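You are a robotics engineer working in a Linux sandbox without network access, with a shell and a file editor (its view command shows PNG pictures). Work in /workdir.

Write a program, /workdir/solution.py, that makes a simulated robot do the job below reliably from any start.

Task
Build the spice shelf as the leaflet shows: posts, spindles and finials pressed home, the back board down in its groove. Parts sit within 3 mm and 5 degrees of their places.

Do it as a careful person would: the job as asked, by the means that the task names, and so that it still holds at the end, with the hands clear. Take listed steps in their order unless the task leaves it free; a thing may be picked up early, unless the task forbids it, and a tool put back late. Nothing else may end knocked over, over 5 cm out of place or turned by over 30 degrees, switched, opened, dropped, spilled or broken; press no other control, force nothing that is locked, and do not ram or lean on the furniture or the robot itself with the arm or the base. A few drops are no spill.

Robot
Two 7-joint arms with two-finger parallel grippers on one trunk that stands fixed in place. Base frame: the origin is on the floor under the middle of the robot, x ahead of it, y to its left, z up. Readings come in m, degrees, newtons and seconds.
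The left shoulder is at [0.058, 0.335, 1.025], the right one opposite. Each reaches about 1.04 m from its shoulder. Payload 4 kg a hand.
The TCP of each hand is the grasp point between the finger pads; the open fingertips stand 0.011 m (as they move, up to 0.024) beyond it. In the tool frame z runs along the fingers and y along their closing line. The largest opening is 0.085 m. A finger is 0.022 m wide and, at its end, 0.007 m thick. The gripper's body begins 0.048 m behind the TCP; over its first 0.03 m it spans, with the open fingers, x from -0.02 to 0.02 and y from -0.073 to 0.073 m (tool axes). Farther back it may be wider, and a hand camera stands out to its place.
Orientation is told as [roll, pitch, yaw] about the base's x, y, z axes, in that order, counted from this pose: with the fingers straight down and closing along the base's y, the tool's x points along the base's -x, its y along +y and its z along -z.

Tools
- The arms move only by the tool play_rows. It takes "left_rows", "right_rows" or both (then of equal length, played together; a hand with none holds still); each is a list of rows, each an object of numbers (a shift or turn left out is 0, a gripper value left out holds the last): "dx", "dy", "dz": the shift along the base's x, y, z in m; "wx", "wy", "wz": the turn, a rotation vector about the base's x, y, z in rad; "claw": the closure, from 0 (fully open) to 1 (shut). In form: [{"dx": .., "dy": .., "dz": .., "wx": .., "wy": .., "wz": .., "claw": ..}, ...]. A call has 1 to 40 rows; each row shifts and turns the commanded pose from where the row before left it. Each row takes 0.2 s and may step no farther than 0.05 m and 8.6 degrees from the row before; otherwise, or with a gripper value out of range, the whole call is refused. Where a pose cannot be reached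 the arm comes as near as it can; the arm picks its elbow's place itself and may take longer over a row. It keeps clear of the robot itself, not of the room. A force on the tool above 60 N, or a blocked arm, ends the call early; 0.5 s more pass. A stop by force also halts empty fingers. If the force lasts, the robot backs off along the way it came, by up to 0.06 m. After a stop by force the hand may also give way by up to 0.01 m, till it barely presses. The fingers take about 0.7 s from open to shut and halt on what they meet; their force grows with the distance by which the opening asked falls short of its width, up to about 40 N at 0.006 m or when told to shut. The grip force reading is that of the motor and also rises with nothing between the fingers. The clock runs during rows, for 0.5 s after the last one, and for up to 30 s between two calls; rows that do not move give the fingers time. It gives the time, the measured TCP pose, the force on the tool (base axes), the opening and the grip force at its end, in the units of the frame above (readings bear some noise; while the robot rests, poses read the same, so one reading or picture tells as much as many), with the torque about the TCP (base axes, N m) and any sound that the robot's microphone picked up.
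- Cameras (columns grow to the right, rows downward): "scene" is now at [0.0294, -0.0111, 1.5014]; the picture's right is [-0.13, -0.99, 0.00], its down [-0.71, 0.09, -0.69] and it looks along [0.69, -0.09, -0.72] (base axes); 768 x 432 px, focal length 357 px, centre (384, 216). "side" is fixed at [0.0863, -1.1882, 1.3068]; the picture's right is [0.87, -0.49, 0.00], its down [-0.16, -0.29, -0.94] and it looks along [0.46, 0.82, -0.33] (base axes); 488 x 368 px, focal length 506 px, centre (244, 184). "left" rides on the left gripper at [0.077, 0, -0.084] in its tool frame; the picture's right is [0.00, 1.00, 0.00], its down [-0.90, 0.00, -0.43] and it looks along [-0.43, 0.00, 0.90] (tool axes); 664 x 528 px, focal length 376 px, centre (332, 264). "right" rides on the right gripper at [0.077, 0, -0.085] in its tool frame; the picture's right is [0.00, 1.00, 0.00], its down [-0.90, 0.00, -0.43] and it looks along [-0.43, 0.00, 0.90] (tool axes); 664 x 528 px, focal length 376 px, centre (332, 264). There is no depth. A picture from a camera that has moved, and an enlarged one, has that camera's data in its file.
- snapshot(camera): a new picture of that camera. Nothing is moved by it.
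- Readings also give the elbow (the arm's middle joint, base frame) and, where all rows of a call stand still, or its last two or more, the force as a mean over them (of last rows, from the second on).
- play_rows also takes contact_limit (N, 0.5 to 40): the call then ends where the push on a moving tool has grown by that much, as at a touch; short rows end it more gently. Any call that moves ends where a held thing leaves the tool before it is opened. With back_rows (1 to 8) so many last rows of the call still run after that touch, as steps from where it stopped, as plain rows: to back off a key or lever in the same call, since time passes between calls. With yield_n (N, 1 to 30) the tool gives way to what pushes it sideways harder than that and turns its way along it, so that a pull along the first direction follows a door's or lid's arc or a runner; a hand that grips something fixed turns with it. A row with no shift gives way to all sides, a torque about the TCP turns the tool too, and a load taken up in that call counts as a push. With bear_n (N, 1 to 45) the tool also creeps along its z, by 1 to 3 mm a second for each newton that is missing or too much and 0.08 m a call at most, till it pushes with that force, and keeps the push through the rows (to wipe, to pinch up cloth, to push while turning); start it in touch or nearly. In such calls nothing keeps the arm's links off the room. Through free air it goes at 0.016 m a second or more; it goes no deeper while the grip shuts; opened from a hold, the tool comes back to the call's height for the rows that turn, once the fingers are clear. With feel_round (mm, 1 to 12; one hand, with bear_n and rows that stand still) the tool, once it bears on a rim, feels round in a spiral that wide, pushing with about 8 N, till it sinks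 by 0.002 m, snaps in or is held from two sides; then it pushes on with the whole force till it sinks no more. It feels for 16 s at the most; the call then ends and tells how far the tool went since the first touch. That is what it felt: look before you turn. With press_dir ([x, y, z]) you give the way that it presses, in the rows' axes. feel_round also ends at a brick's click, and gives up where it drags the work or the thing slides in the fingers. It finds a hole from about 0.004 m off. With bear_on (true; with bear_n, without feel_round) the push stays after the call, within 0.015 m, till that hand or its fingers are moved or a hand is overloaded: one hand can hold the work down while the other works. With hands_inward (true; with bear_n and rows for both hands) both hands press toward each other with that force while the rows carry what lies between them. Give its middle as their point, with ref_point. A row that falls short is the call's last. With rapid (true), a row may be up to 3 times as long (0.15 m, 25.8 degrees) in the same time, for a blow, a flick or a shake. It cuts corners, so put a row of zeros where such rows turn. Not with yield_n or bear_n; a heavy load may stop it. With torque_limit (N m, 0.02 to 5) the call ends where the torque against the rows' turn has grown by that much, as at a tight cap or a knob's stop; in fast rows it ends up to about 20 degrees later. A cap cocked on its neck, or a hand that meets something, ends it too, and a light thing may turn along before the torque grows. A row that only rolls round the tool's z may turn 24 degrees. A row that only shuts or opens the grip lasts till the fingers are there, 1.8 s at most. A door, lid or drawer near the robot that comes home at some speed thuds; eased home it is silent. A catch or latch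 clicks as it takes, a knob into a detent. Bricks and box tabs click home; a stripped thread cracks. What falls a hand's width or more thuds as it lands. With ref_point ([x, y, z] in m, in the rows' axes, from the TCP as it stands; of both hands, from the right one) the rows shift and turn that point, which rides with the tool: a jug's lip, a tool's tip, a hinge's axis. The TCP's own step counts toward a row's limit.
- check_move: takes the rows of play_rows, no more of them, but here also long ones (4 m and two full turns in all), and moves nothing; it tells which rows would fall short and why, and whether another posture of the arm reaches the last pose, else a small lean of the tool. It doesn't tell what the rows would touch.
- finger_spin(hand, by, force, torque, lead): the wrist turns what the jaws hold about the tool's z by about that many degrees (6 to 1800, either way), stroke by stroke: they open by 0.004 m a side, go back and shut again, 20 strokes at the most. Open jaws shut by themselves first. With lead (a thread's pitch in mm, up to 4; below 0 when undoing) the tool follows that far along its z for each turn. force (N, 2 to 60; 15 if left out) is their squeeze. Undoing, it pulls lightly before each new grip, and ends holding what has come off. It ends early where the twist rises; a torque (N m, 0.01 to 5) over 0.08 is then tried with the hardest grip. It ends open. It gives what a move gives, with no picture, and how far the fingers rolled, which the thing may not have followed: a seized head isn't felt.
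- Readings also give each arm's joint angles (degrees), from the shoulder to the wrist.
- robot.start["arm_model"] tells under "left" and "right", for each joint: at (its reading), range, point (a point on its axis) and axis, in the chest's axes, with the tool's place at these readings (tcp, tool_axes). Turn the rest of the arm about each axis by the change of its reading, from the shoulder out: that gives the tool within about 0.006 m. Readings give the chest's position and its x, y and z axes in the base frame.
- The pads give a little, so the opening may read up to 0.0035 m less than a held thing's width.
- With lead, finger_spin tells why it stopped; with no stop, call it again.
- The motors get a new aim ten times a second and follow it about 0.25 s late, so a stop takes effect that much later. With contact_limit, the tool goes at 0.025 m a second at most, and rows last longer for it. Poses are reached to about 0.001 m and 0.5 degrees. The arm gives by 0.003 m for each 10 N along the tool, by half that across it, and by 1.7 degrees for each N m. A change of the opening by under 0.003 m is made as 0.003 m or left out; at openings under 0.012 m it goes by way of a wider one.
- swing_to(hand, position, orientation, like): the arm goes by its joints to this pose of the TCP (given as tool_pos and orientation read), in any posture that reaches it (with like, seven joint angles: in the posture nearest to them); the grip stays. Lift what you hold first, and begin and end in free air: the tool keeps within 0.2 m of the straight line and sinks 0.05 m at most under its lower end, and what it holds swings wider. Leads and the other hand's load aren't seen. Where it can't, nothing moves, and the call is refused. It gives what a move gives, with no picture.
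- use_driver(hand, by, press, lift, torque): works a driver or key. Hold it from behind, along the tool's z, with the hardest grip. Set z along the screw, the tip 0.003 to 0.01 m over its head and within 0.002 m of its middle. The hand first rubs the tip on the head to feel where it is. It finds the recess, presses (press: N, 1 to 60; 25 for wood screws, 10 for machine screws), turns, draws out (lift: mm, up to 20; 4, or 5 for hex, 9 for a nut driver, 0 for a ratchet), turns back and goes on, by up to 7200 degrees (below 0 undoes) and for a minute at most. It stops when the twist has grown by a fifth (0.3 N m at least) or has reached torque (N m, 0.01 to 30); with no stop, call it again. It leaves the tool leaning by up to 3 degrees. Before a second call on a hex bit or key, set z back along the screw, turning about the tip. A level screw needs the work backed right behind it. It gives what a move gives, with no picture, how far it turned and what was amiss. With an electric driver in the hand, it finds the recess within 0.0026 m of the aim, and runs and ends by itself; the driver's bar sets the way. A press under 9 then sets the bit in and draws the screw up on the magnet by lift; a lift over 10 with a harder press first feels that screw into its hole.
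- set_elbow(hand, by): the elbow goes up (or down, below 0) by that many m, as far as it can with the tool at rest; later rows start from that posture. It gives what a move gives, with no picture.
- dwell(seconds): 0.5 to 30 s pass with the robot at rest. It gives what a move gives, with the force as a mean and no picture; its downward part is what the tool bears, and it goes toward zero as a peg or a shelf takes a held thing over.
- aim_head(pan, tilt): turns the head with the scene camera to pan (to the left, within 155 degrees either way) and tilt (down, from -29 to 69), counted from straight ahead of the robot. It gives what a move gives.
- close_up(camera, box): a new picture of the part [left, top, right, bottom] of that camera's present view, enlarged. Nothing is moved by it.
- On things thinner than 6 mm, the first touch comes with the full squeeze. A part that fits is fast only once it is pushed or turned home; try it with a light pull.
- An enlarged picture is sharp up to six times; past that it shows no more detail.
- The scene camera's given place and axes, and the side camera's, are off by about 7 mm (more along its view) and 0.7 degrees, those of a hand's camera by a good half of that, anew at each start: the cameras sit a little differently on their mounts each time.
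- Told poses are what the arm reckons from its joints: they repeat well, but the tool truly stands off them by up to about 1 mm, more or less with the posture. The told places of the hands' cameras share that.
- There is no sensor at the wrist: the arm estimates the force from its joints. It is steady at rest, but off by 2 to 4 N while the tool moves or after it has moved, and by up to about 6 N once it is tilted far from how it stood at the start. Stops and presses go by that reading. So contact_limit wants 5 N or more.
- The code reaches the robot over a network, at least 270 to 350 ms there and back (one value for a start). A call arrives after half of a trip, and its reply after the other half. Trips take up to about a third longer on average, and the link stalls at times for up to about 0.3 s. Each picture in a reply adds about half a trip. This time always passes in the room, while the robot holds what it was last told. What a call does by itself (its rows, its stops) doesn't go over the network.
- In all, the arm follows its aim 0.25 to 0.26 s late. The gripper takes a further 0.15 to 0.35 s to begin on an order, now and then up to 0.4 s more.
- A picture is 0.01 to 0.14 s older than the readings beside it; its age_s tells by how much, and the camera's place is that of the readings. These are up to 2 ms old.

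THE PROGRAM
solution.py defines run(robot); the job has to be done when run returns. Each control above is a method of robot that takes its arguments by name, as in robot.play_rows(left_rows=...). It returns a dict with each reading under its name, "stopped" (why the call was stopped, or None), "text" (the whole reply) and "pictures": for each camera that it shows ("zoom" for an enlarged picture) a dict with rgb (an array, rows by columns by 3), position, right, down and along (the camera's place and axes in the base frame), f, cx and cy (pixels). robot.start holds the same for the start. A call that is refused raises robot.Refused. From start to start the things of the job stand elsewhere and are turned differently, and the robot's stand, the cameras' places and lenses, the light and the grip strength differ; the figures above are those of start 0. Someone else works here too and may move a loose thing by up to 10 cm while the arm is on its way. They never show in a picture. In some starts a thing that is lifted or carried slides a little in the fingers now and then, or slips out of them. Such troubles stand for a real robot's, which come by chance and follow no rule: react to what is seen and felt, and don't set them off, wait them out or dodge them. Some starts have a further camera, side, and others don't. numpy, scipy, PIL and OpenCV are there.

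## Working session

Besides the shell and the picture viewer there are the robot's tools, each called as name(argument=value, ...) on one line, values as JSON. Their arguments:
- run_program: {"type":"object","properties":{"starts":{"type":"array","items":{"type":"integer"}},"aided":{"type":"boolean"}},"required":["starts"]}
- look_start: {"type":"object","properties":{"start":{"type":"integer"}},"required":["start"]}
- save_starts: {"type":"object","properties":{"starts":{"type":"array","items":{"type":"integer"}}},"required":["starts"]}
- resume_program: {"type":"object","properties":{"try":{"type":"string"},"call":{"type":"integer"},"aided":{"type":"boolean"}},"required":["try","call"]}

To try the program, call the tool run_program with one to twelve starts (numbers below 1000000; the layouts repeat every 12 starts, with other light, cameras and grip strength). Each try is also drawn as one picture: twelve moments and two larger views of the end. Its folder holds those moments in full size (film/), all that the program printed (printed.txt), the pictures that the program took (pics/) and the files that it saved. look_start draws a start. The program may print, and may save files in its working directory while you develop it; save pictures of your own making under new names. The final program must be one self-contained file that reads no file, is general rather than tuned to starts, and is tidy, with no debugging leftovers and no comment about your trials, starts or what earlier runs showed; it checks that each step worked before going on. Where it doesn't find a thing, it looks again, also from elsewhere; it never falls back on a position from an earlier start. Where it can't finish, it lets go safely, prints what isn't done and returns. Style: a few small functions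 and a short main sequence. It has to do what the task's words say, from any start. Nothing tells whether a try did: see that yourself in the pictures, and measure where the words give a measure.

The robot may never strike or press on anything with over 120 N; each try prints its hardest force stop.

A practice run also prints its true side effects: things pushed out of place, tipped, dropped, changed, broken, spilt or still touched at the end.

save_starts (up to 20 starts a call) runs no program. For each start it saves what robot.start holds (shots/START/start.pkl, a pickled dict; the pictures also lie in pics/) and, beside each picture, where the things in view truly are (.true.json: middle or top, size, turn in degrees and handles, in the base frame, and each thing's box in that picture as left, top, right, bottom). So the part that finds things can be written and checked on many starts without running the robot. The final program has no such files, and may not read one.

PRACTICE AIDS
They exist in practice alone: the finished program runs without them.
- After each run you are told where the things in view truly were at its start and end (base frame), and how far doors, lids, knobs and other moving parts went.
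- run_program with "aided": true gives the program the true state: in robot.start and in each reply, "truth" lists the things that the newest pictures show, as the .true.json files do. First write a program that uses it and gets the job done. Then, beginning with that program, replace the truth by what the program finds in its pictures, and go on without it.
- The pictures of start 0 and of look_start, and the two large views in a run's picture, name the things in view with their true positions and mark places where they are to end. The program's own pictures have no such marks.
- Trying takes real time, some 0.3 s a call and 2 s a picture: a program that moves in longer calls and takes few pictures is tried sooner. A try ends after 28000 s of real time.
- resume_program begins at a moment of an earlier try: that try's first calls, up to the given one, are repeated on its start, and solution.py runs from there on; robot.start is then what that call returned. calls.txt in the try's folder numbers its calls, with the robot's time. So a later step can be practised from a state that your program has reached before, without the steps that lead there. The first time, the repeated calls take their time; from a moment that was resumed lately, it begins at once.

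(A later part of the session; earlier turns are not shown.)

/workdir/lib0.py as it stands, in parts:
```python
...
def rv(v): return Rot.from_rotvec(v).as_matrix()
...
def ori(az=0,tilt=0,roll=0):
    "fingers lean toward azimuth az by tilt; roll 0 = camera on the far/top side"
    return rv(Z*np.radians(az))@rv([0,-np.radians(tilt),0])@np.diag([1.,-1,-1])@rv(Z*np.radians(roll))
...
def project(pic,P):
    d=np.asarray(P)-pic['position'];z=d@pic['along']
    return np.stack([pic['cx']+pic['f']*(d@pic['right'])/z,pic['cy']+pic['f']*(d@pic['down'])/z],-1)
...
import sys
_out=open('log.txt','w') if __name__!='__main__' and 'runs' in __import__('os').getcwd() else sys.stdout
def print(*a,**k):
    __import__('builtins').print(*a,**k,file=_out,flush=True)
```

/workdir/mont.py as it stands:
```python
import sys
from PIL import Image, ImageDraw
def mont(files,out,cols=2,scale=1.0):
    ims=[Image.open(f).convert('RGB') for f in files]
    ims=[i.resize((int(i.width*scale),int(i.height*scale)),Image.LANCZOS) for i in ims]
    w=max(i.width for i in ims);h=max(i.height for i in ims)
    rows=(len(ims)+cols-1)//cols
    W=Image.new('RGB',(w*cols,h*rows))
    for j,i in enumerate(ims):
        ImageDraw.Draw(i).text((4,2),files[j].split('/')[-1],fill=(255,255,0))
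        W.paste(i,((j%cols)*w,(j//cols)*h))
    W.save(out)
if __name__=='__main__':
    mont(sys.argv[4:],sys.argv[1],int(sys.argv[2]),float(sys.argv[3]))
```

```bash
cd /workdir; D=$(ls -d runs/* | tail -1); echo $D; cut -c1-400 $D/log.txt; python3 mont.py /tmp/a.png 4 0.7 $D/pics/*zoom.png
```

```text
runs/006_start0
dx 0.0003 [-0.4 -0.3  0. ] [-0.1, 0.1, -180.0] [-0.6, 0.1, -0.8]
dx 0.0003 [-0.4 -0.2  0. ] [-0.1, 0.1, -180.0] [-0.6, 0.1, -0.9]
dx 0.0003 [-0.4 -0.2  0. ] [-0.1, 0.1, -180.0] [-0.5, 0.0, -0.9]
dx 0.0003 [ 0.5 -0.4  0. ] [-0.1, 0.0, -180.0] [-0.3, -0.2, -1.0]
dx 0.0003 [ 0.4 -0.1  0. ] [-0.1, 0.1, -180.0] [-0.3, -0.2, -1.0]
dx -0.0003 [ 0.4 -0.1  0. ] [-0.1, 0.1, -180.0] [-0.2, -0.2, -1.0]
dx -0.0003 [ 0.3 -0.1  0. ] [-0.1, 0.1, -180.0] [-0.3, -0.3, -1.0]
dx -0.0003 [-0.4 -0.1 -0.1] [-0.1, 0.1, -180.0] [0.0, -0.3, -1.1]
dx -0.0003 [-0.4 -0.1  0. ] [-0.1, 0.1, -180.0] [0.0, -0.3, -1.0]
dx -0.0003 [-0.4 -0.1 -0.1] [-0.1, 0.1, -180.0] [0.1, -0.3, -1.1]
dx 0.001 [0.1 0.  0.2] [-0.1, 0.1, -179.9] [-0.5, -0.1, -0.9]
dx 0.001 [ 0.5 -0.4  0.1] [-0.1, 0.1, -180.0] [0.6, -0.4, -1.8]
dx -0.001 [ 0.5 -0.3  0.2] [-0.1, 0.1, -180.0] [0.6, -0.4, -1.8]
dx -0.001 [-0.3 -0.1  0.1] [-0.1, 0.1, -180.0] [0.7, -1.1, -1.8]
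dy 0.0003 [-0.3 -0.1  0.1] [-0.1, 0.1, -180.0] [0.7, -1.1, -1.8]
dy 0.0003 [-0.3 -0.1  0.1] [-0.1, 0.1, -180.0] [0.8, -1.0, -1.8]
dy 0.0003 [-1.4  1.1 -0.2] [-0.1, 0.1, -180.0] [0.3, -0.2, -1.4]
dy 0.0003 [-1.3  1.  -0.2] [-0.1, 0.1, -180.0] [0.3, -0.2, -1.5]
dy 0.0003 [-1.3  1.  -0.2] [-0.1, 0.1, -180.0] [0.2, -0.2, -1.5]
dy -0.0003 [-1.3  1.  -0.2] [-0.1, 0.1, -180.0] [0.3, -0.2, -1.5]
dy -0.0003 [-1.3  1.  -0.2] [-0.1, 0.1, -180.0] [0.2, -0.2, -1.5]
dy -0.0003 [-1.3  1.  -0.2] [-0.1, 0.1, -180.0] [0.3, -0.3, -1.6]
dy -0.0003 [-0.4  0.1  0.2] [-0.1, 0.1, -180.0] [1.0, 0.5, -1.6]
dy -0.0003 [-0.5  0.1  0.1] [-0.1, 0.1, -180.0] [1.0, 0.5, -1.6]
dy 0.001 [-1.5  1.   0.1] [-0.1, 0.1, -180.0] [0.5, -0.3, -1.1]
dy 0.001 [-1.1  2.3  0.3] [-0.1, 0.1, -179.9] [0.7, -0.4, -0.9]
dy -0.001 [-1.5  0.8 -0.2] [-0.1, 0.0, -180.0] [1.2, -0.3, -0.8]
dy -0.001 [-1.5  0.   0.1] [-0.1, 0.1, -180.0] [1.5, -0.1, -0.1]
dz 0.0003 [-1.5  0.1  0.2] [-0.1, 0.1, -180.0] [1.5, -0.1, -0.1]
dz 0.0003 [-1.5  0.1  0.1] [-0.1, 0.1, -180.0] [1.5, 0.0, -0.2]
dz 0.0003 [-1.3  0.3  1.2] [-0.1, 0.1, -180.0] [0.8, 0.1, 0.1]
dz 0.0003 [-1.3  0.3  1.2] [-0.1, 0.1, -180.0] [0.7, 0.1, 0.0]
dz 0.0003 [-1.3  0.3  1.2] [-0.1, 0.1, -180.0] [0.7, 0.0, 0.0]
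dz -0.0003 [-1.3  0.3  1.1] [-0.1, 0.1, -180.0] [0.7, 0.1, 0.0]
dz -0.0003 [-1.3  0.3  1.2] [-0.1, 0.1, -180.0] [0.7, 0.1, 0.0]
dz -0.0003 [-1.3  0.3  1.2] [-0.1, 0.1, -180.0] [0.7, 0.0, 0.0]
dz -0.0003 [-1.2  0.1 -0.1] [-0.1, 0.1, -180.0] [1.0, 0.2, -0.2]
dz -0.0003 [-1.2  0.1  0. ] [-0.1, 0.1, -180.0] [1.0, 0.1, -0.1]
dz 0.001 [-1.5 -0.1  1.2] [-0.1, 0.1, -180.0] [0.9, 0.0, -0.1]
dz 0.001 [-1.3  0.   2.2] [-0.1, 0.1, -180.0] [0.4, 0.0, -0.3]
dz -0.001 [-0.9  0.   1.2] [-0.1, 0.1, -180.0] [0.3, 0.1, -0.2]
dz -0.001 [-1.   0.  -0.1] [-0.1, 0.1, -180.0] [0.3, 0.3, -0.1]
still [-1.  0.  0.]
still [-1.  0.  0.]
still [-1.  0.  0.]
 t 84.3 [0.5504, 0.2999, 0.9798] [0.0, -0.1, -179.8] F [0.3, 2.4, 1.5] T [-0.3, 0.04, 0.01] w 0.0851 0.1 q [-20.0, 33.3, -39.6, 81.2, 21.4, 73.2, -21.4]
```

View /tmp/a.png

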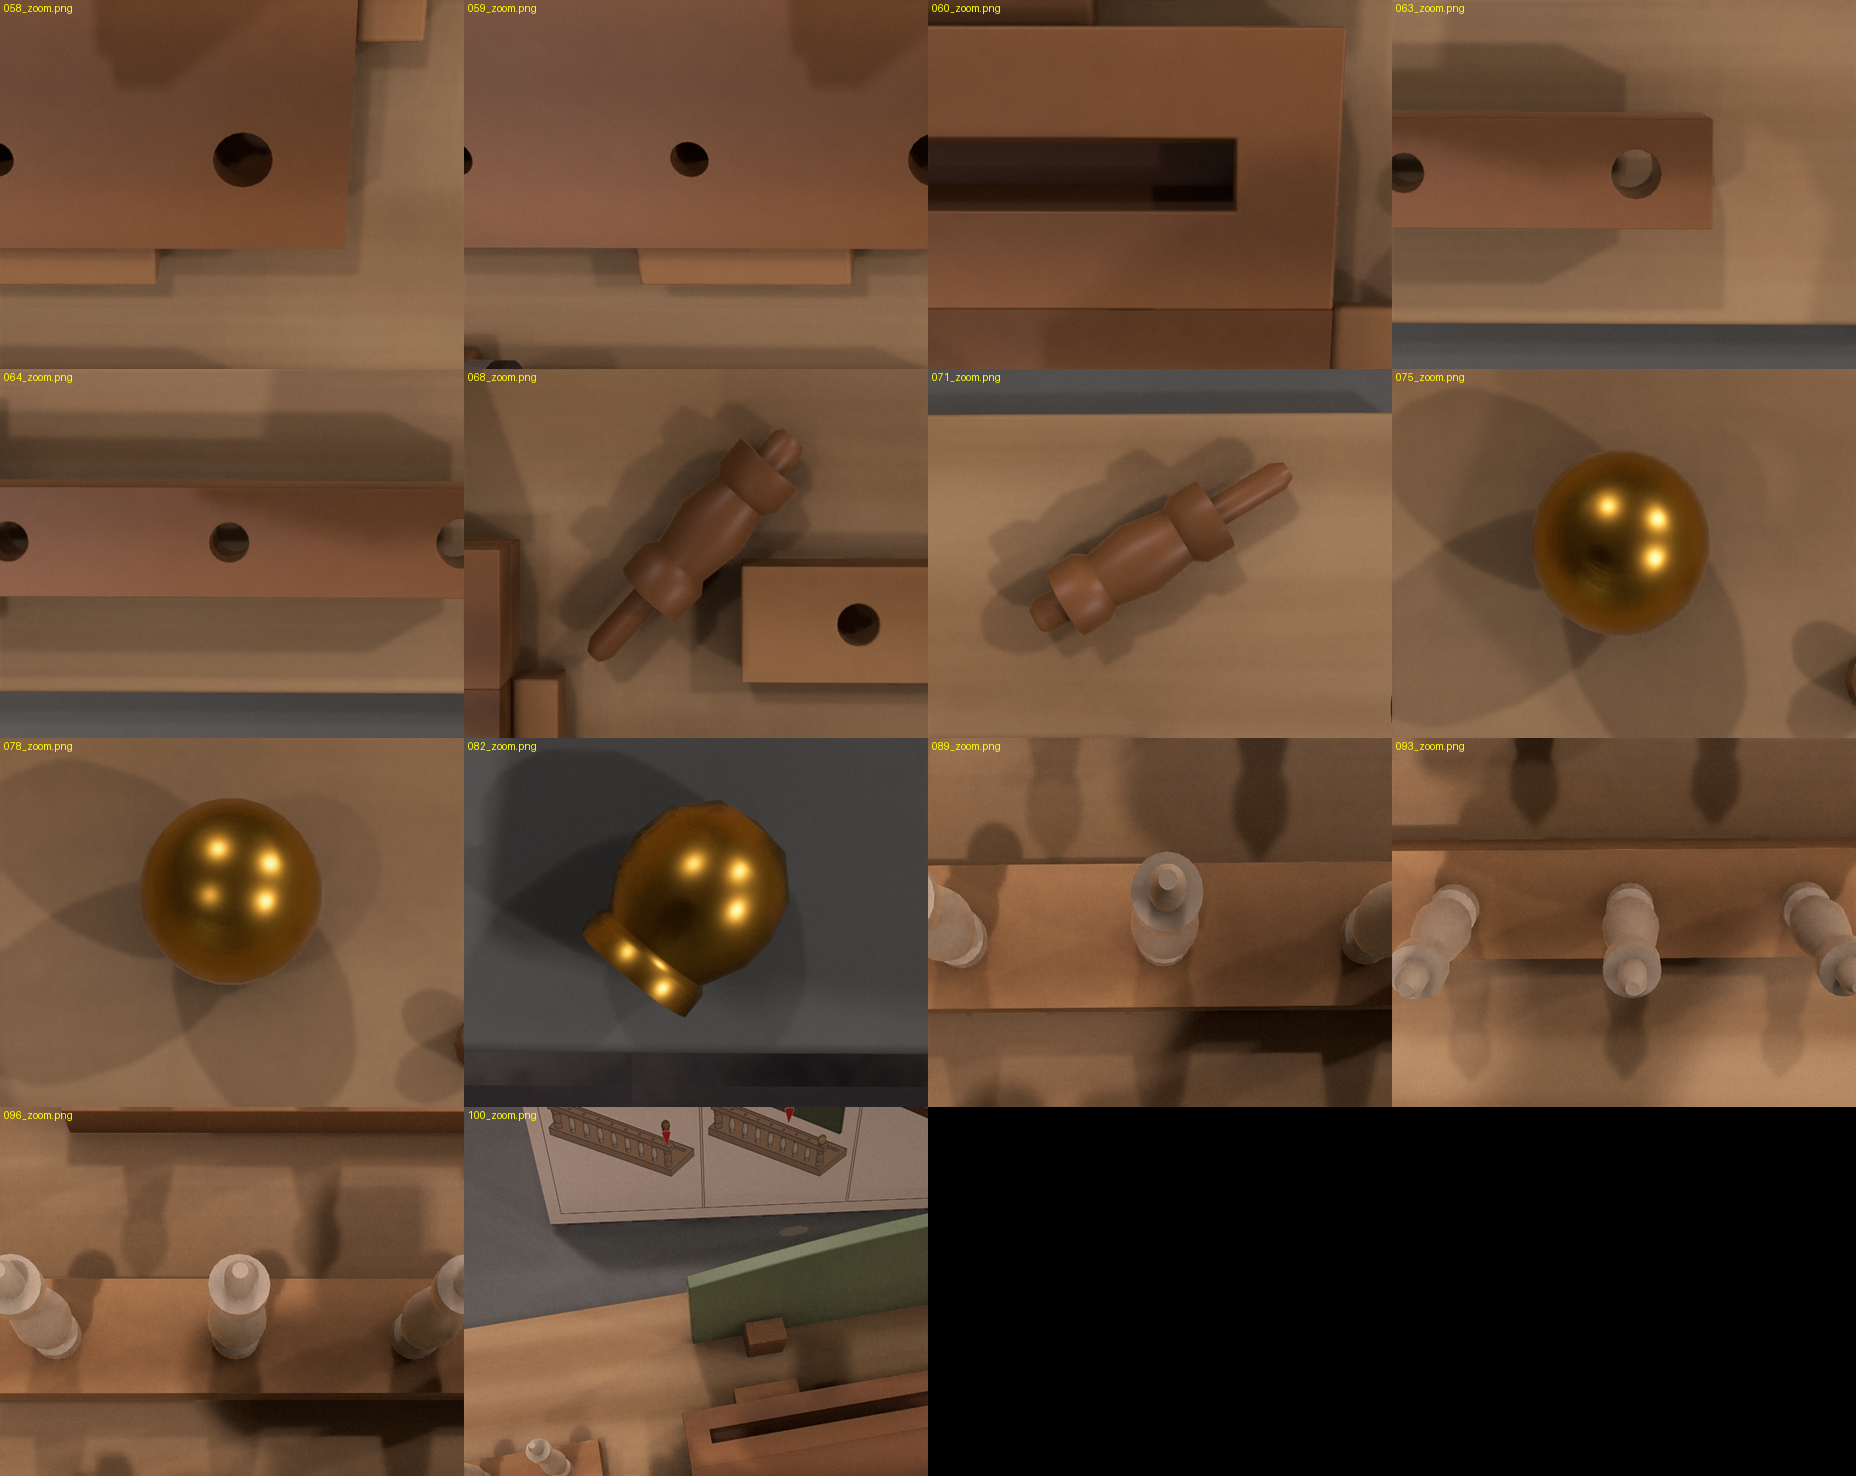

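```bash
cd /workdir
cat > cal1.py <<'EOF'
from lib0 import *
import cv2
from scipy.optimize import least_squares
from scipy.ndimage import map_coordinates, gaussian_filter
L=[(t,p,pic) for t,p,q,pic in pickle.load(open('runs/005_start0/log.pkl','rb'))]
L+=[(t,p,pic) for t,n,p,q,pic in pickle.load(open('runs/006_start0/log.pkl','rb')) if n=='right']
def sample(img,uv):
    return cv2.remap(img,uv[...,0].astype(np.float32)-.5,uv[...,1].astype(np.float32)-.5,cv2.INTER_LINEAR,borderMode=cv2.BORDER_CONSTANT)
def rim(pic,c,r,search=.007):
    g=np.log(pic['rgb'][...,0].astype(np.float32)+8)
    res=.0002;n=int((search+r*1.8)/res);k=np.arange(-n,n+1)*res
    P=c+np.stack(np.broadcast_arrays(k[:,None],k[None],0*k[:,None]),-1)
    uv=project(pic,P);h,w=g.shape
    u=project(pic,c)
    if not(15<u[0]<w-15 and 15<u[1]<h-15): return None
    im=sample(g,uv)
    m=int(r*1.5/res);kk=np.arange(-m,m+1)*res;d=np.hypot(kk[:,None],kk[None])
    a=((d<r)&(d>r*.4)).astype(np.float32);b=((d>r)&(d<r*1.5)).astype(np.float32)
    s=cv2.matchTemplate(im,b/b.sum()-a/a.sum(),cv2.TM_CCORR)
    i,j=np.unravel_index(s.argmax(),s.shape)
    if s.max()<.4: return None
    c=c+np.array([k[i+m],k[j+m],0])
    for it in range(2):
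        an=np.linspace(0,2*np.pi,48,endpoint=False);D=np.stack([np.cos(an),np.sin(an),0*an],-1)
        rr=r+np.linspace(-.0012,.0012,49)
        pr=gaussian_filter(sample(np.exp(g),project(pic,c+D[:,None]*rr[None,:,None])),(0,2))
        gr=np.maximum(np.gradient(pr,axis=1),0)**3
        e=(gr*rr).sum(1)/(gr.sum(1)+1e-9)
        f=least_squares(lambda x:(D[:,:2]@x[:2]+x[2]-e)*1e3,[0,0,r],loss='cauchy',f_scale=.1,x_scale=1e-3)
        c=c+np.r_[f.x[:2],0]
    if np.median(abs(f.fun))>.12: return None
    return c,f.x[2],project(pic,c)
obs=[]
for n,(t,p,pic) in enumerate(L):
    if t.startswith('claw') : continue
    for k in range(9):
        o=rim(pic,np.array([.675,-.29+.04*k,.77]),.0045 if k in(0,8) else .003)
        if o: obs.append((n,k,o[2]));print(t,k,np.round(o[0]*1000,1)[:2],round(o[1]*2000,2),end=' | ')
    print()
pickle.dump((L,obs),open('/tmp/obs.pkl','wb'))
EOF
python3 cal1.py | grep -v '^$'
```

```text
v0 0 [ 679.9 -293. ] 9.69 | v0 1 [ 679.9 -250.6] 5.99 | v0 2 [ 680.  -210.1] 5.95 | v0 3 [ 680.1 -169.7] 5.94 | v0 4 [ 680.2 -129.2] 5.95 | v0 5 [680.3 -88.9] 6.0 | v0 6 [680.4 -48.6] 6.09 | 
v90 0 [ 678.3 -296.6] 9.62 | v90 1 [ 678.4 -254.1] 5.97 | v90 2 [ 678.5 -213.7] 5.92 | v90 3 [ 678.5 -173.2] 5.86 | v90 4 [ 678.6 -132.8] 5.82 | v90 5 [678.6 -92.3] 5.84 | v90 6 [678.6 -51.9] 5.63 | v90 7 [678.7 -11.5] 5.65 | v90 8 [678.8  31.3] 9.16 | 
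v0 0 [ 680.  -292.8] 9.68 | v0 1 [ 680.  -250.4] 6.0 | v0 2 [ 680.1 -209.9] 5.98 | v0 3 [ 680.2 -169.4] 5.94 | v0 4 [ 680.2 -129.1] 5.99 | v0 5 [680.3 -88.7] 6.0 | v0 6 [680.4 -48.4] 6.02 | 
v-90 0 [ 676.1 -291.7] 9.32 | v-90 1 [ 676.2 -249.1] 5.9 | v-90 2 [ 676.3 -208.6] 5.98 | v-90 3 [ 676.3 -168.1] 6.01 | v-90 4 [ 676.4 -127.6] 6.06 | 
t30 0 [ 678.9 -293.3] 9.58 | t30 1 [ 679.1 -250.6] 5.86 | t30 2 [ 679.2 -209.8] 5.74 | t30 3 [ 679.3 -169.2] 5.89 | t30 4 [ 679.3 -128.6] 5.9 | t30 5 [679.5 -87.8] 5.98 | t30 6 [679.5 -47.3] 6.03 | 
t45 1 [ 678.5 -252.4] 6.01 | t45 3 [ 678.8 -170.7] 6.01 | t45 4 [ 678.9 -129.9] 5.97 | t45 5 [679. -89.] 6.05 | t45 7 [679.2  -7.3] 6.05 | 
t15 1 [ 679.2 -252. ] 6.05 | t15 2 [ 679.4 -211.3] 6.11 | t15 3 [ 679.4 -170.6] 6.08 | t15 4 [ 679.6 -129.9] 6.02 | t15 5 [679.6 -89.2] 6.02 | t15 6 [679.8 -48.5] 6.05 | t15 7 [679.9  -7.9] 6.1 | 
low 0 [ 679.9 -291.9] 9.82 | low 1 [ 679.9 -249.3] 6.13 | low 2 [ 680.  -208.9] 6.17 | low 3 [ 680.2 -168.5] 6.24 | 
posts 1 [ 679.  -247.1] 5.99 | 
holes 0 [ 679.6 -291.9] 9.78 | holes 1 [ 679.6 -249.3] 6.1 | holes 2 [ 679.7 -208.7] 6.11 | holes 3 [ 679.8 -168.2] 6.09 | 
holesz 0 [ 679.6 -291.9] 10.14 | 
holesz 1 [ 679.7 -249.3] 6.49 | 
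rail 0 [ 680.5 -292.5] 9.7 | rail 1 [ 680.6 -249.7] 6.01 | rail 2 [ 680.7 -208.9] 6.03 | rail 3 [ 680.7 -168.3] 6.07 | rail 4 [ 680.8 -127.6] 6.04 | 
post 0 [ 677.4 -290. ] 9.81 | 
fin 1 [ 678.5 -247. ] 6.17 | 
fin 0 [ 680.3 -290. ] 9.86 | fin 1 [ 680.3 -247.2] 6.23 | 
```

```bash
cd /workdir; cat > cal2.py <<'EOF'
from lib0 import *
from scipy.optimize import least_squares
L,obs=pickle.load(open('/tmp/obs.pkl','rb'))
U=np.array([-.162,-.12,-.08,-.04,0,.04,.08,.12,.162])
def cam(n,x,mode):
    t,(p,R),pic=L[n]
    C=np.stack([pic['right'],pic['down'],pic['along']],1)
    pos=pic['position'] if mode==0 else p+R@np.array([.077,0,-.0846])
    C2=C@rv(x[3:6])
    return dict(pic,position=pos+R@x[:3],right=C2[:,0],down=C2[:,1],along=C2[:,2],f=pic['f']*(1+x[10]))
for mode in (0,1):
  for free in ([],[10],[10,11],[10,11,12]):
    def res(y):
        x=np.zeros(13);x[:10]=y[:10];x[free]=y[10:]
        out=[]
        for n,k,uv in obs:
            c=cam(n,x,mode);u=U[k]+(x[12]*np.sign(U[k]) if k in(0,8) else 0)
            P=np.array([.675+x[6]-u*x[9],-.13+x[7]+u,.77+x[8]])
            q=project(c,P);m=(q-[c['cx'],c['cy']])/c['f'];q=q+m*c['f']*x[11]*(m@m)
            out.append((q-uv)/c['f']*((P-c['position'])@c['along'])*1000)
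        return np.ravel(out)
    f=least_squares(res,np.zeros(10+len(free)),x_scale=1e-3)
    print(mode,'rms mm %.3f'%np.sqrt(np.mean(f.fun**2)),'t',f.x[:3]*1e3,'r',np.degrees(f.x[3:6]),'kit',f.x[6:10]*1e3,f.x[10:])
    if not free:
        r=f.fun.reshape(-1,2);ns=np.array([o[0] for o in obs])
        print('   ',[(L[n][0],np.round(r[ns==n].mean(0),2).tolist()) for n in np.unique(ns)])
EOF
python3 cal2.py
```

```text
0 rms mm 0.102 t [-3.6284  1.3457  1.7694] r [ 0.0411 -0.0609 -0.1348] kit [ 2.1705 -1.0586  0.4144  0.1389] []
    [('v0', [-0.09, 0.0]), ('v90', [-0.05, -0.01]), ('v0', [0.1, 0.06]), ('v-90', [0.03, -0.11]), ('t30', [-0.01, -0.05]), ('t45', [-0.06, -0.01]), ('t15', [0.01, 0.03]), ('low', [-0.09, 0.21]), ('posts', [0.2, 0.1]), ('holes', [0.09, -0.19]), ('holesz', [0.05, -0.11]), ('holesz', [0.06, -0.15]), ('rail', [-0.04, 0.2]), ('post', [0.15, -0.11]), ('fin', [0.03, -0.32]), ('fin', [0.15, -0.06])]
0 rms mm 0.102 t [-3.7361  1.3295  1.9018] r [ 0.0532 -0.0569 -0.1341] kit [ 2.1725 -1.058   0.4174  0.1353] [-0.0009]
0 rms mm 0.102 t [-3.7538  1.3098  1.9175] r [ 0.0552 -0.0517 -0.1336] kit [ 2.1707 -1.0576  0.4202  0.1297] [-0.0009 -0.0003]
0 rms mm 0.101 t [-3.7237  1.2978  1.8747] r [ 0.0518 -0.0487 -0.1332] kit [ 2.1684 -1.0701  0.4265  0.1325] [-0.0005 -0.0006 -0.0001]
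1 rms mm 0.176 t [-3.7881  1.1414  1.5105] r [ 0.0599  0.0098 -0.0594] kit [ 2.131  -0.1178  0.3503 -0.662 ] []
    [('v0', [0.02, 0.19]), ('v90', [-0.08, -0.03]), ('v0', [0.04, 0.01]), ('v-90', [-0.01, -0.21]), ('t30', [-0.03, 0.05]), ('t45', [-0.06, 0.06]), ('t15', [0.1, -0.14]), ('low', [-0.07, 0.05]), ('posts', [0.29, -0.17]), ('holes', [-0.31, 0.01]), ('holesz', [-0.26, 0.06]), ('holesz', [-0.29, 0.04]), ('rail', [0.38, 0.09]), ('post', [0.15, 0.41]), ('fin', [-0.21, -0.6]), ('fin', [0.06, -0.09])]
1 rms mm 0.173 t [-3.1337  1.2376  0.7091] r [-0.013  -0.0144 -0.0635] kit [ 2.1198 -0.1209  0.3308 -0.6427] [0.0055]
1 rms mm 0.173 t [-3.1249  1.2473  0.7013] r [-0.014  -0.0169 -0.0638] kit [ 2.1207 -0.1211  0.3294 -0.64  ] [0.0055 0.0002]
1 rms mm 0.173 t [-3.1266  1.248   0.7037] r [-0.0138 -0.0171 -0.0638] kit [ 2.1208 -0.1204  0.3291 -0.6401] [0.0054 0.0002 0.    ]
```

```bash
cd /workdir; cat > meas.py <<'EOF'
from lib0 import *
import cv2
L=pickle.load(open('runs/006_start0/log.pkl','rb'))
def fix(e):
    t,n,(p,R),q,pic=e
    C=np.stack([pic['right'],pic['down'],pic['along']],1)@rv(np.radians([.0411,-.0609,-.1348]))
    return dict(pic,position=pic['position']+R@np.array([-3.63,1.35,1.77])*1e-3+[0,.001,-.0004],right=C[:,0],down=C[:,1],along=C[:,2])
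def rect(pic,c,ex,ey,w,h,res,grid=.005,gain=1.6):
    a=np.arange(-w,w,res);b=np.arange(-h,h,res)
    P=np.array(c)+a[None,:,None]*np.array(ex)+b[:,None,None]*np.array(ey)
    uv=project(pic,P).astype(np.float32)-.5
    im=cv2.remap(pic['rgb'],uv[...,0],uv[...,1],cv2.INTER_CUBIC)
    im=np.clip(im*gain,0,255).astype(np.uint8)
    o=im.copy()
    for k in range(-int(w/grid),int(w/grid)+1):
        x=int(round((k*grid+w)/res));cv2.line(o,(x,0),(x,im.shape[0]),(0,255,255) if k else (255,0,0),1);cv2.putText(im,str(int(round(k*grid*1000))),(x,12),0,.4,(255,255,255));cv2.putText(o,str(int(round(k*grid*1000))),(x,12),0,.4,(255,255,255))
    for k in range(-int(h/grid),int(h/grid)+1):
        y=int(round((k*grid+h)/res));cv2.line(o,(0,y),(im.shape[1],y),(0,255,255) if k else (255,0,0),1)
    return cv2.addWeighted(im,.7,o,.3,0)
def back(pic,uv,z):
    d=pic['along']+pic['right']*(uv[0]-pic['cx'])/pic['f']+pic['down']*(uv[1]-pic['cy'])/pic['f']
    return pic['position']+d*(z-pic['position'][2])/d[2]
if __name__=='__main__':
    Zs=[e for e in L if e[0].endswith('z')]
    print([e[0] for e in Zs])
    out=[]
    pic=fix(Zs[6]);A=back(pic,(np.array([1036,619])-[928,369])/.7,.762);B=back(pic,(np.array([1287,470])-[928,369])/.7,.762)
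    ex=(B-A)/np.linalg.norm(B-A);print(A,B,np.linalg.norm(B-A),pic['position'])
    out.append(rect(pic,(A+B)/2,ex,np.cross(ex,Z),.045,.014,.00006))
    pic=fix(Zs[5]);A=back(pic,(np.array([793,437])-[464,369])/.7,.762);B=back(pic,(np.array([593,656])-[464,369])/.7,.762)
    ex=(B-A)/np.linalg.norm(B-A);print(A,B,np.linalg.norm(B-A),pic['position'])
    out.append(rect(pic,(A+B)/2,ex,np.cross(ex,Z),.045,.014,.00006))
    pic=fix(Zs[9]);A=back(pic,(np.array([633,976])-[464,738])/.7,.75);B=back(pic,(np.array([755,817])-[464,738])/.7,.75)
    ex=(B-A)/np.linalg.norm(B-A);print(A,B,np.linalg.norm(B-A),pic['position'])
    f=rect(pic,(A+B)/2,ex,np.cross(ex,Z),.015,.014,.00006,gain=2.5)
    g=rect(fix(Zs[2]),[.755,-.295,.77],[0,-1,0],[-1,0,0],.03,.014,.00006)
    out.append(np.hstack([f,g])[:,:1500])
    cv2.imwrite('/tmp/a.png',np.vstack(out)[...,::-1])
    out=[rect(fix(Zs[3]),[.605,-.292,.776],[0,-1,0],[-1,0,0],.02,.015,.00006),rect(fix(Zs[4]),[.605,-.25,.776],[0,-1,0],[-1,0,0],.02,.015,.00006)]
    o2=[rect(fix(Zs[0]),[.677,-.292,.77],[0,-1,0],[-1,0,0],.02,.015,.00006),rect(fix(Zs[1]),[.677,-.25,.77],[0,-1,0],[-1,0,0],.02,.015,.00006)]
    cv2.imwrite('/tmp/b.png',np.vstack([np.hstack(out),np.hstack(o2)])[...,::-1])
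EOF
python3 meas.py
```

```text
['holesz', 'holesz', 'holesz', 'railz', 'railz', 'postz', 'postz', 'finz', 'finz', 'finlz', 'spinz', 'spinz', 'spinz', 'boardz']
[ 0.8061 -0.4496  0.762 ] [ 0.8445 -0.5149  0.762 ] 0.07578348835875087 [ 0.8424 -0.4707  0.9665]
[ 0.7982 -0.3829  0.762 ] [ 0.7414 -0.3315  0.762 ] 0.0765351609287063 [ 0.8021 -0.371   0.9649]
[ 0.5028 -0.2298  0.75  ] [ 0.5216 -0.244   0.75  ] 0.0236139861697133 [ 0.5408 -0.2383  0.9327]
```

View /tmp/a.png

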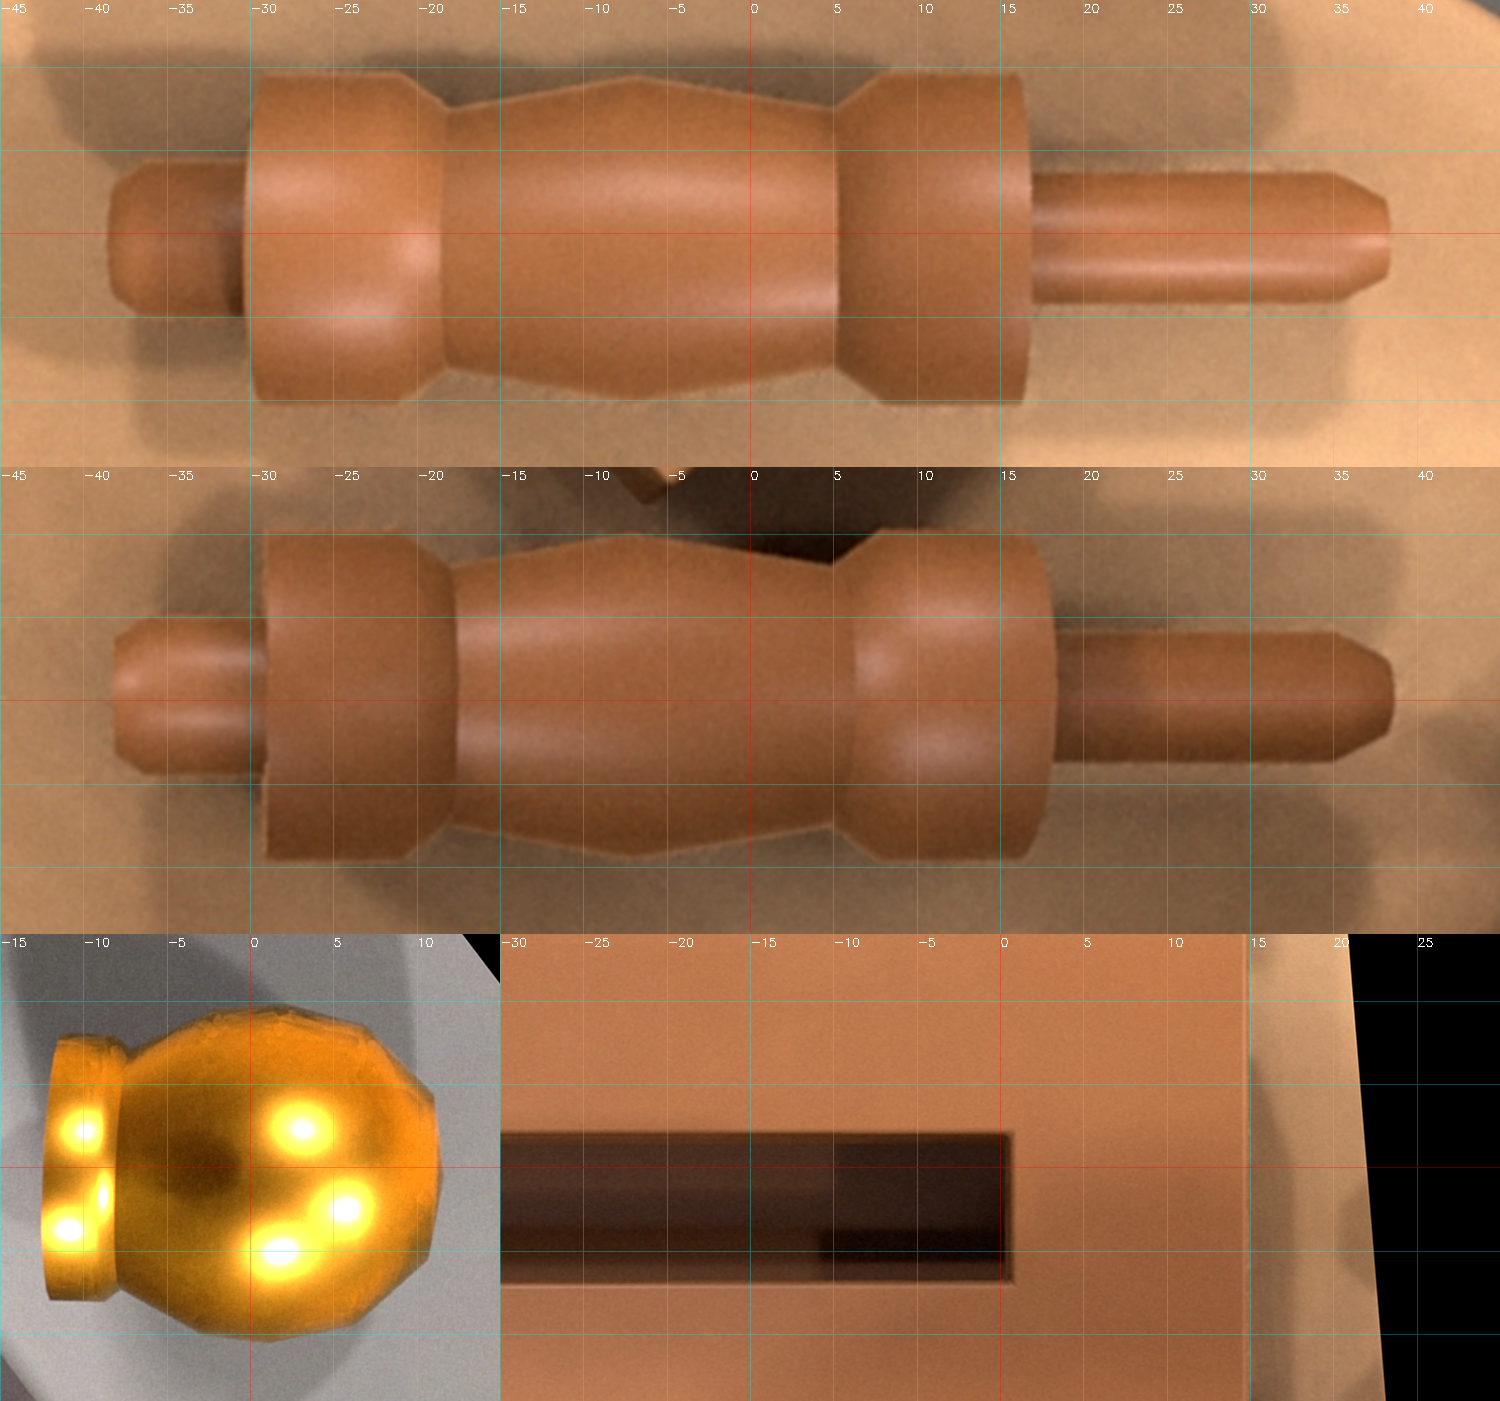

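View /tmp/b.png

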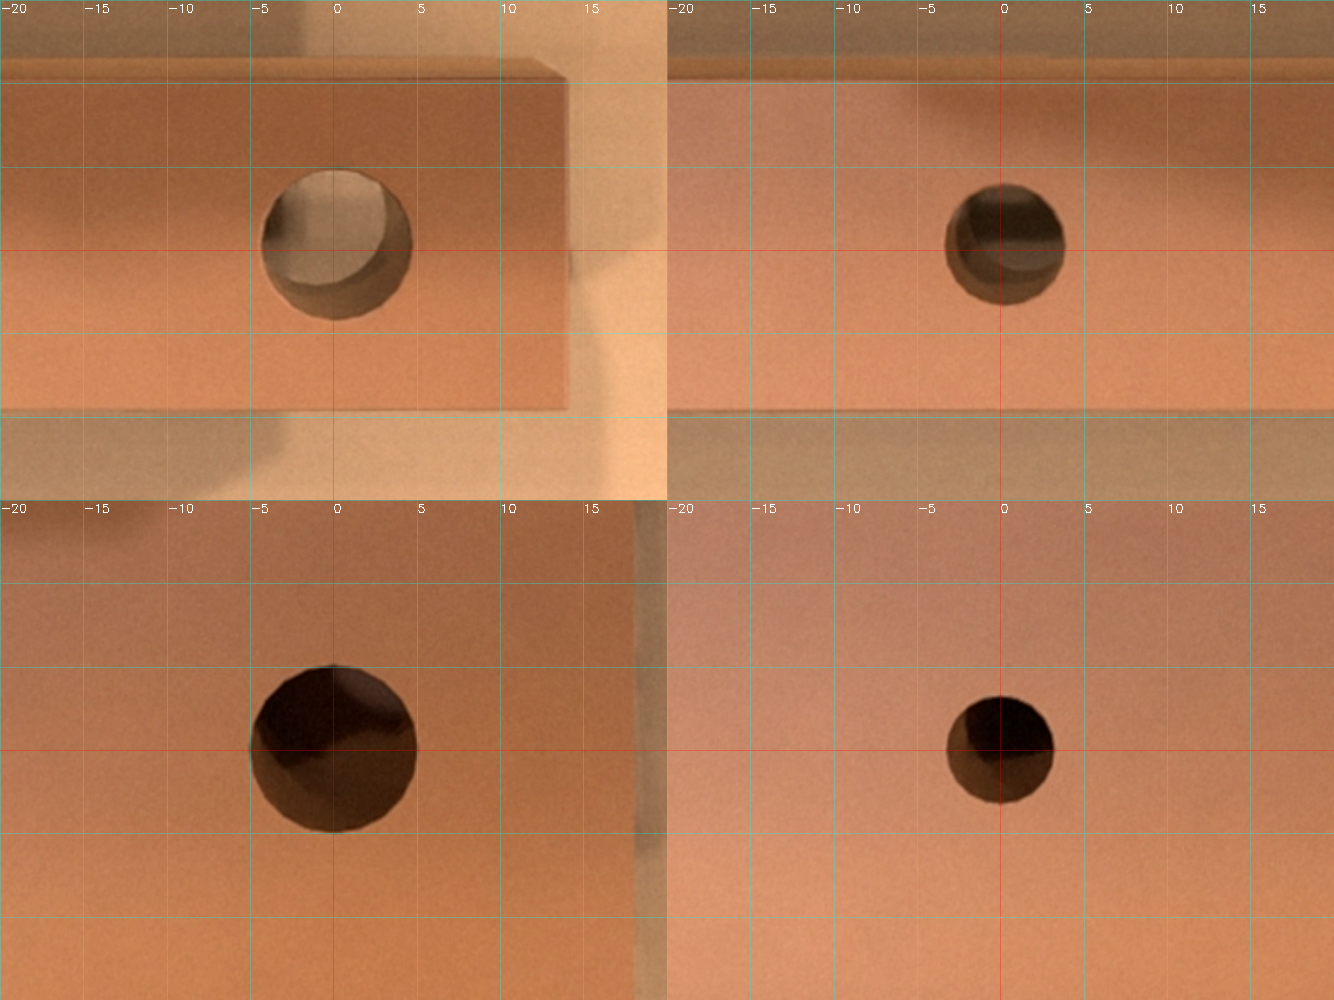

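```bash
cd /workdir
cat > meas2.py <<'EOF'
from meas import *
L5=[(t,'right',p,q,pic) for t,p,q,pic in pickle.load(open('runs/005_start0/log.pkl','rb'))]
T={e[0]:e for e in L5}
out=[rect(fix(T['posts']),[.715,-.43,.764],[0,-1,0],[-1,0,0],.15,.16,.0004,grid=.01),rect(fix(T['t30']),[.715,-.23,.764],[0,-1,0],[-1,0,0],.15,.16,.0004,grid=.01)]
cv2.imwrite('/tmp/a.png',np.hstack(out)[...,::-1])
EOF
python3 meas2.py
cat > handm.py <<'EOF'
from lib0 import *
import cv2,json
from PIL import Image
L5=pickle.load(open('runs/005_start0/log.pkl','rb'))
def hand_boxes(w):
    h=w/2;tip=np.interp(w,[0,.02,.04,.06,.085],[.024,.0235,.0218,.0182,.011])
    B=[]
    for s in (1,-1):
        for x,y0,y1,z0,z1 in [(.011,h,h+.007,tip-.02,tip),(.011,h,h+.013,tip-.0375,tip-.02),(.014,h,h+.027,tip-.06,tip-.0375),(.02,0,max(.055,h+.031),-.095,tip-.052)]:
            B.append([-x,x,*sorted([s*y0,s*y1]),z0,z1])
    B+=[[-.04,.04,-.04,.04,-.14,-.065],[-.047,.047,-.047,.047,-.31,-.14],[-.066,-.035,-.02,.02,-.11,-.065],[.062,.102,-.016,.016,-.118,-.077],[0,.085,-.047,.047,-.17,-.14]]
    return np.array(B)
outs=[]
for f,e in (('012',1),('021',2),('010',1),('019',2)):
    pic={k:np.array(v) for k,v in json.load(open(f'runs/005_start0/pics/{f}_zoom.json')).items()}
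    im=np.array(Image.open(f'runs/005_start0/pics/{f}_zoom.png').convert('RGB'))
    im=np.clip(255*(im/255.)**.55,0,255).astype(np.uint8)
    p,R=L5[e][1]
    tipuv={'012':(255,316),'021':(255,316),'010':(386,277),'019':(396,308)}[f]
    off=np.array(tipuv)-project(pic,p+R@[0,0,.011]);print(off)
    im=cv2.resize(im,None,fx=2,fy=2)
    for b in hand_boxes(.085):
        C=np.array([[b[i],b[2+j],b[4+k]] for i in(0,1) for j in(0,1) for k in(0,1)])
        uv=((project(pic,p+C@R.T)+off)*2).astype(np.int32)
        cv2.polylines(im,[cv2.convexHull(uv)],True,(0,255,0),1)
    x0={'012':200,'021':200,'010':450,'019':450}[f]
    outs.append(im[:720,x0:x0+700])
cv2.imwrite('/tmp/b.png',np.vstack([np.hstack(outs[:2]),np.hstack(outs[2:])])[...,::-1])
EOF
python3 handm.py
```

```text
[11.6098  2.7227]
[12.2479  3.1351]
[8.6233 6.6718]
[19.2269 37.6001]
```

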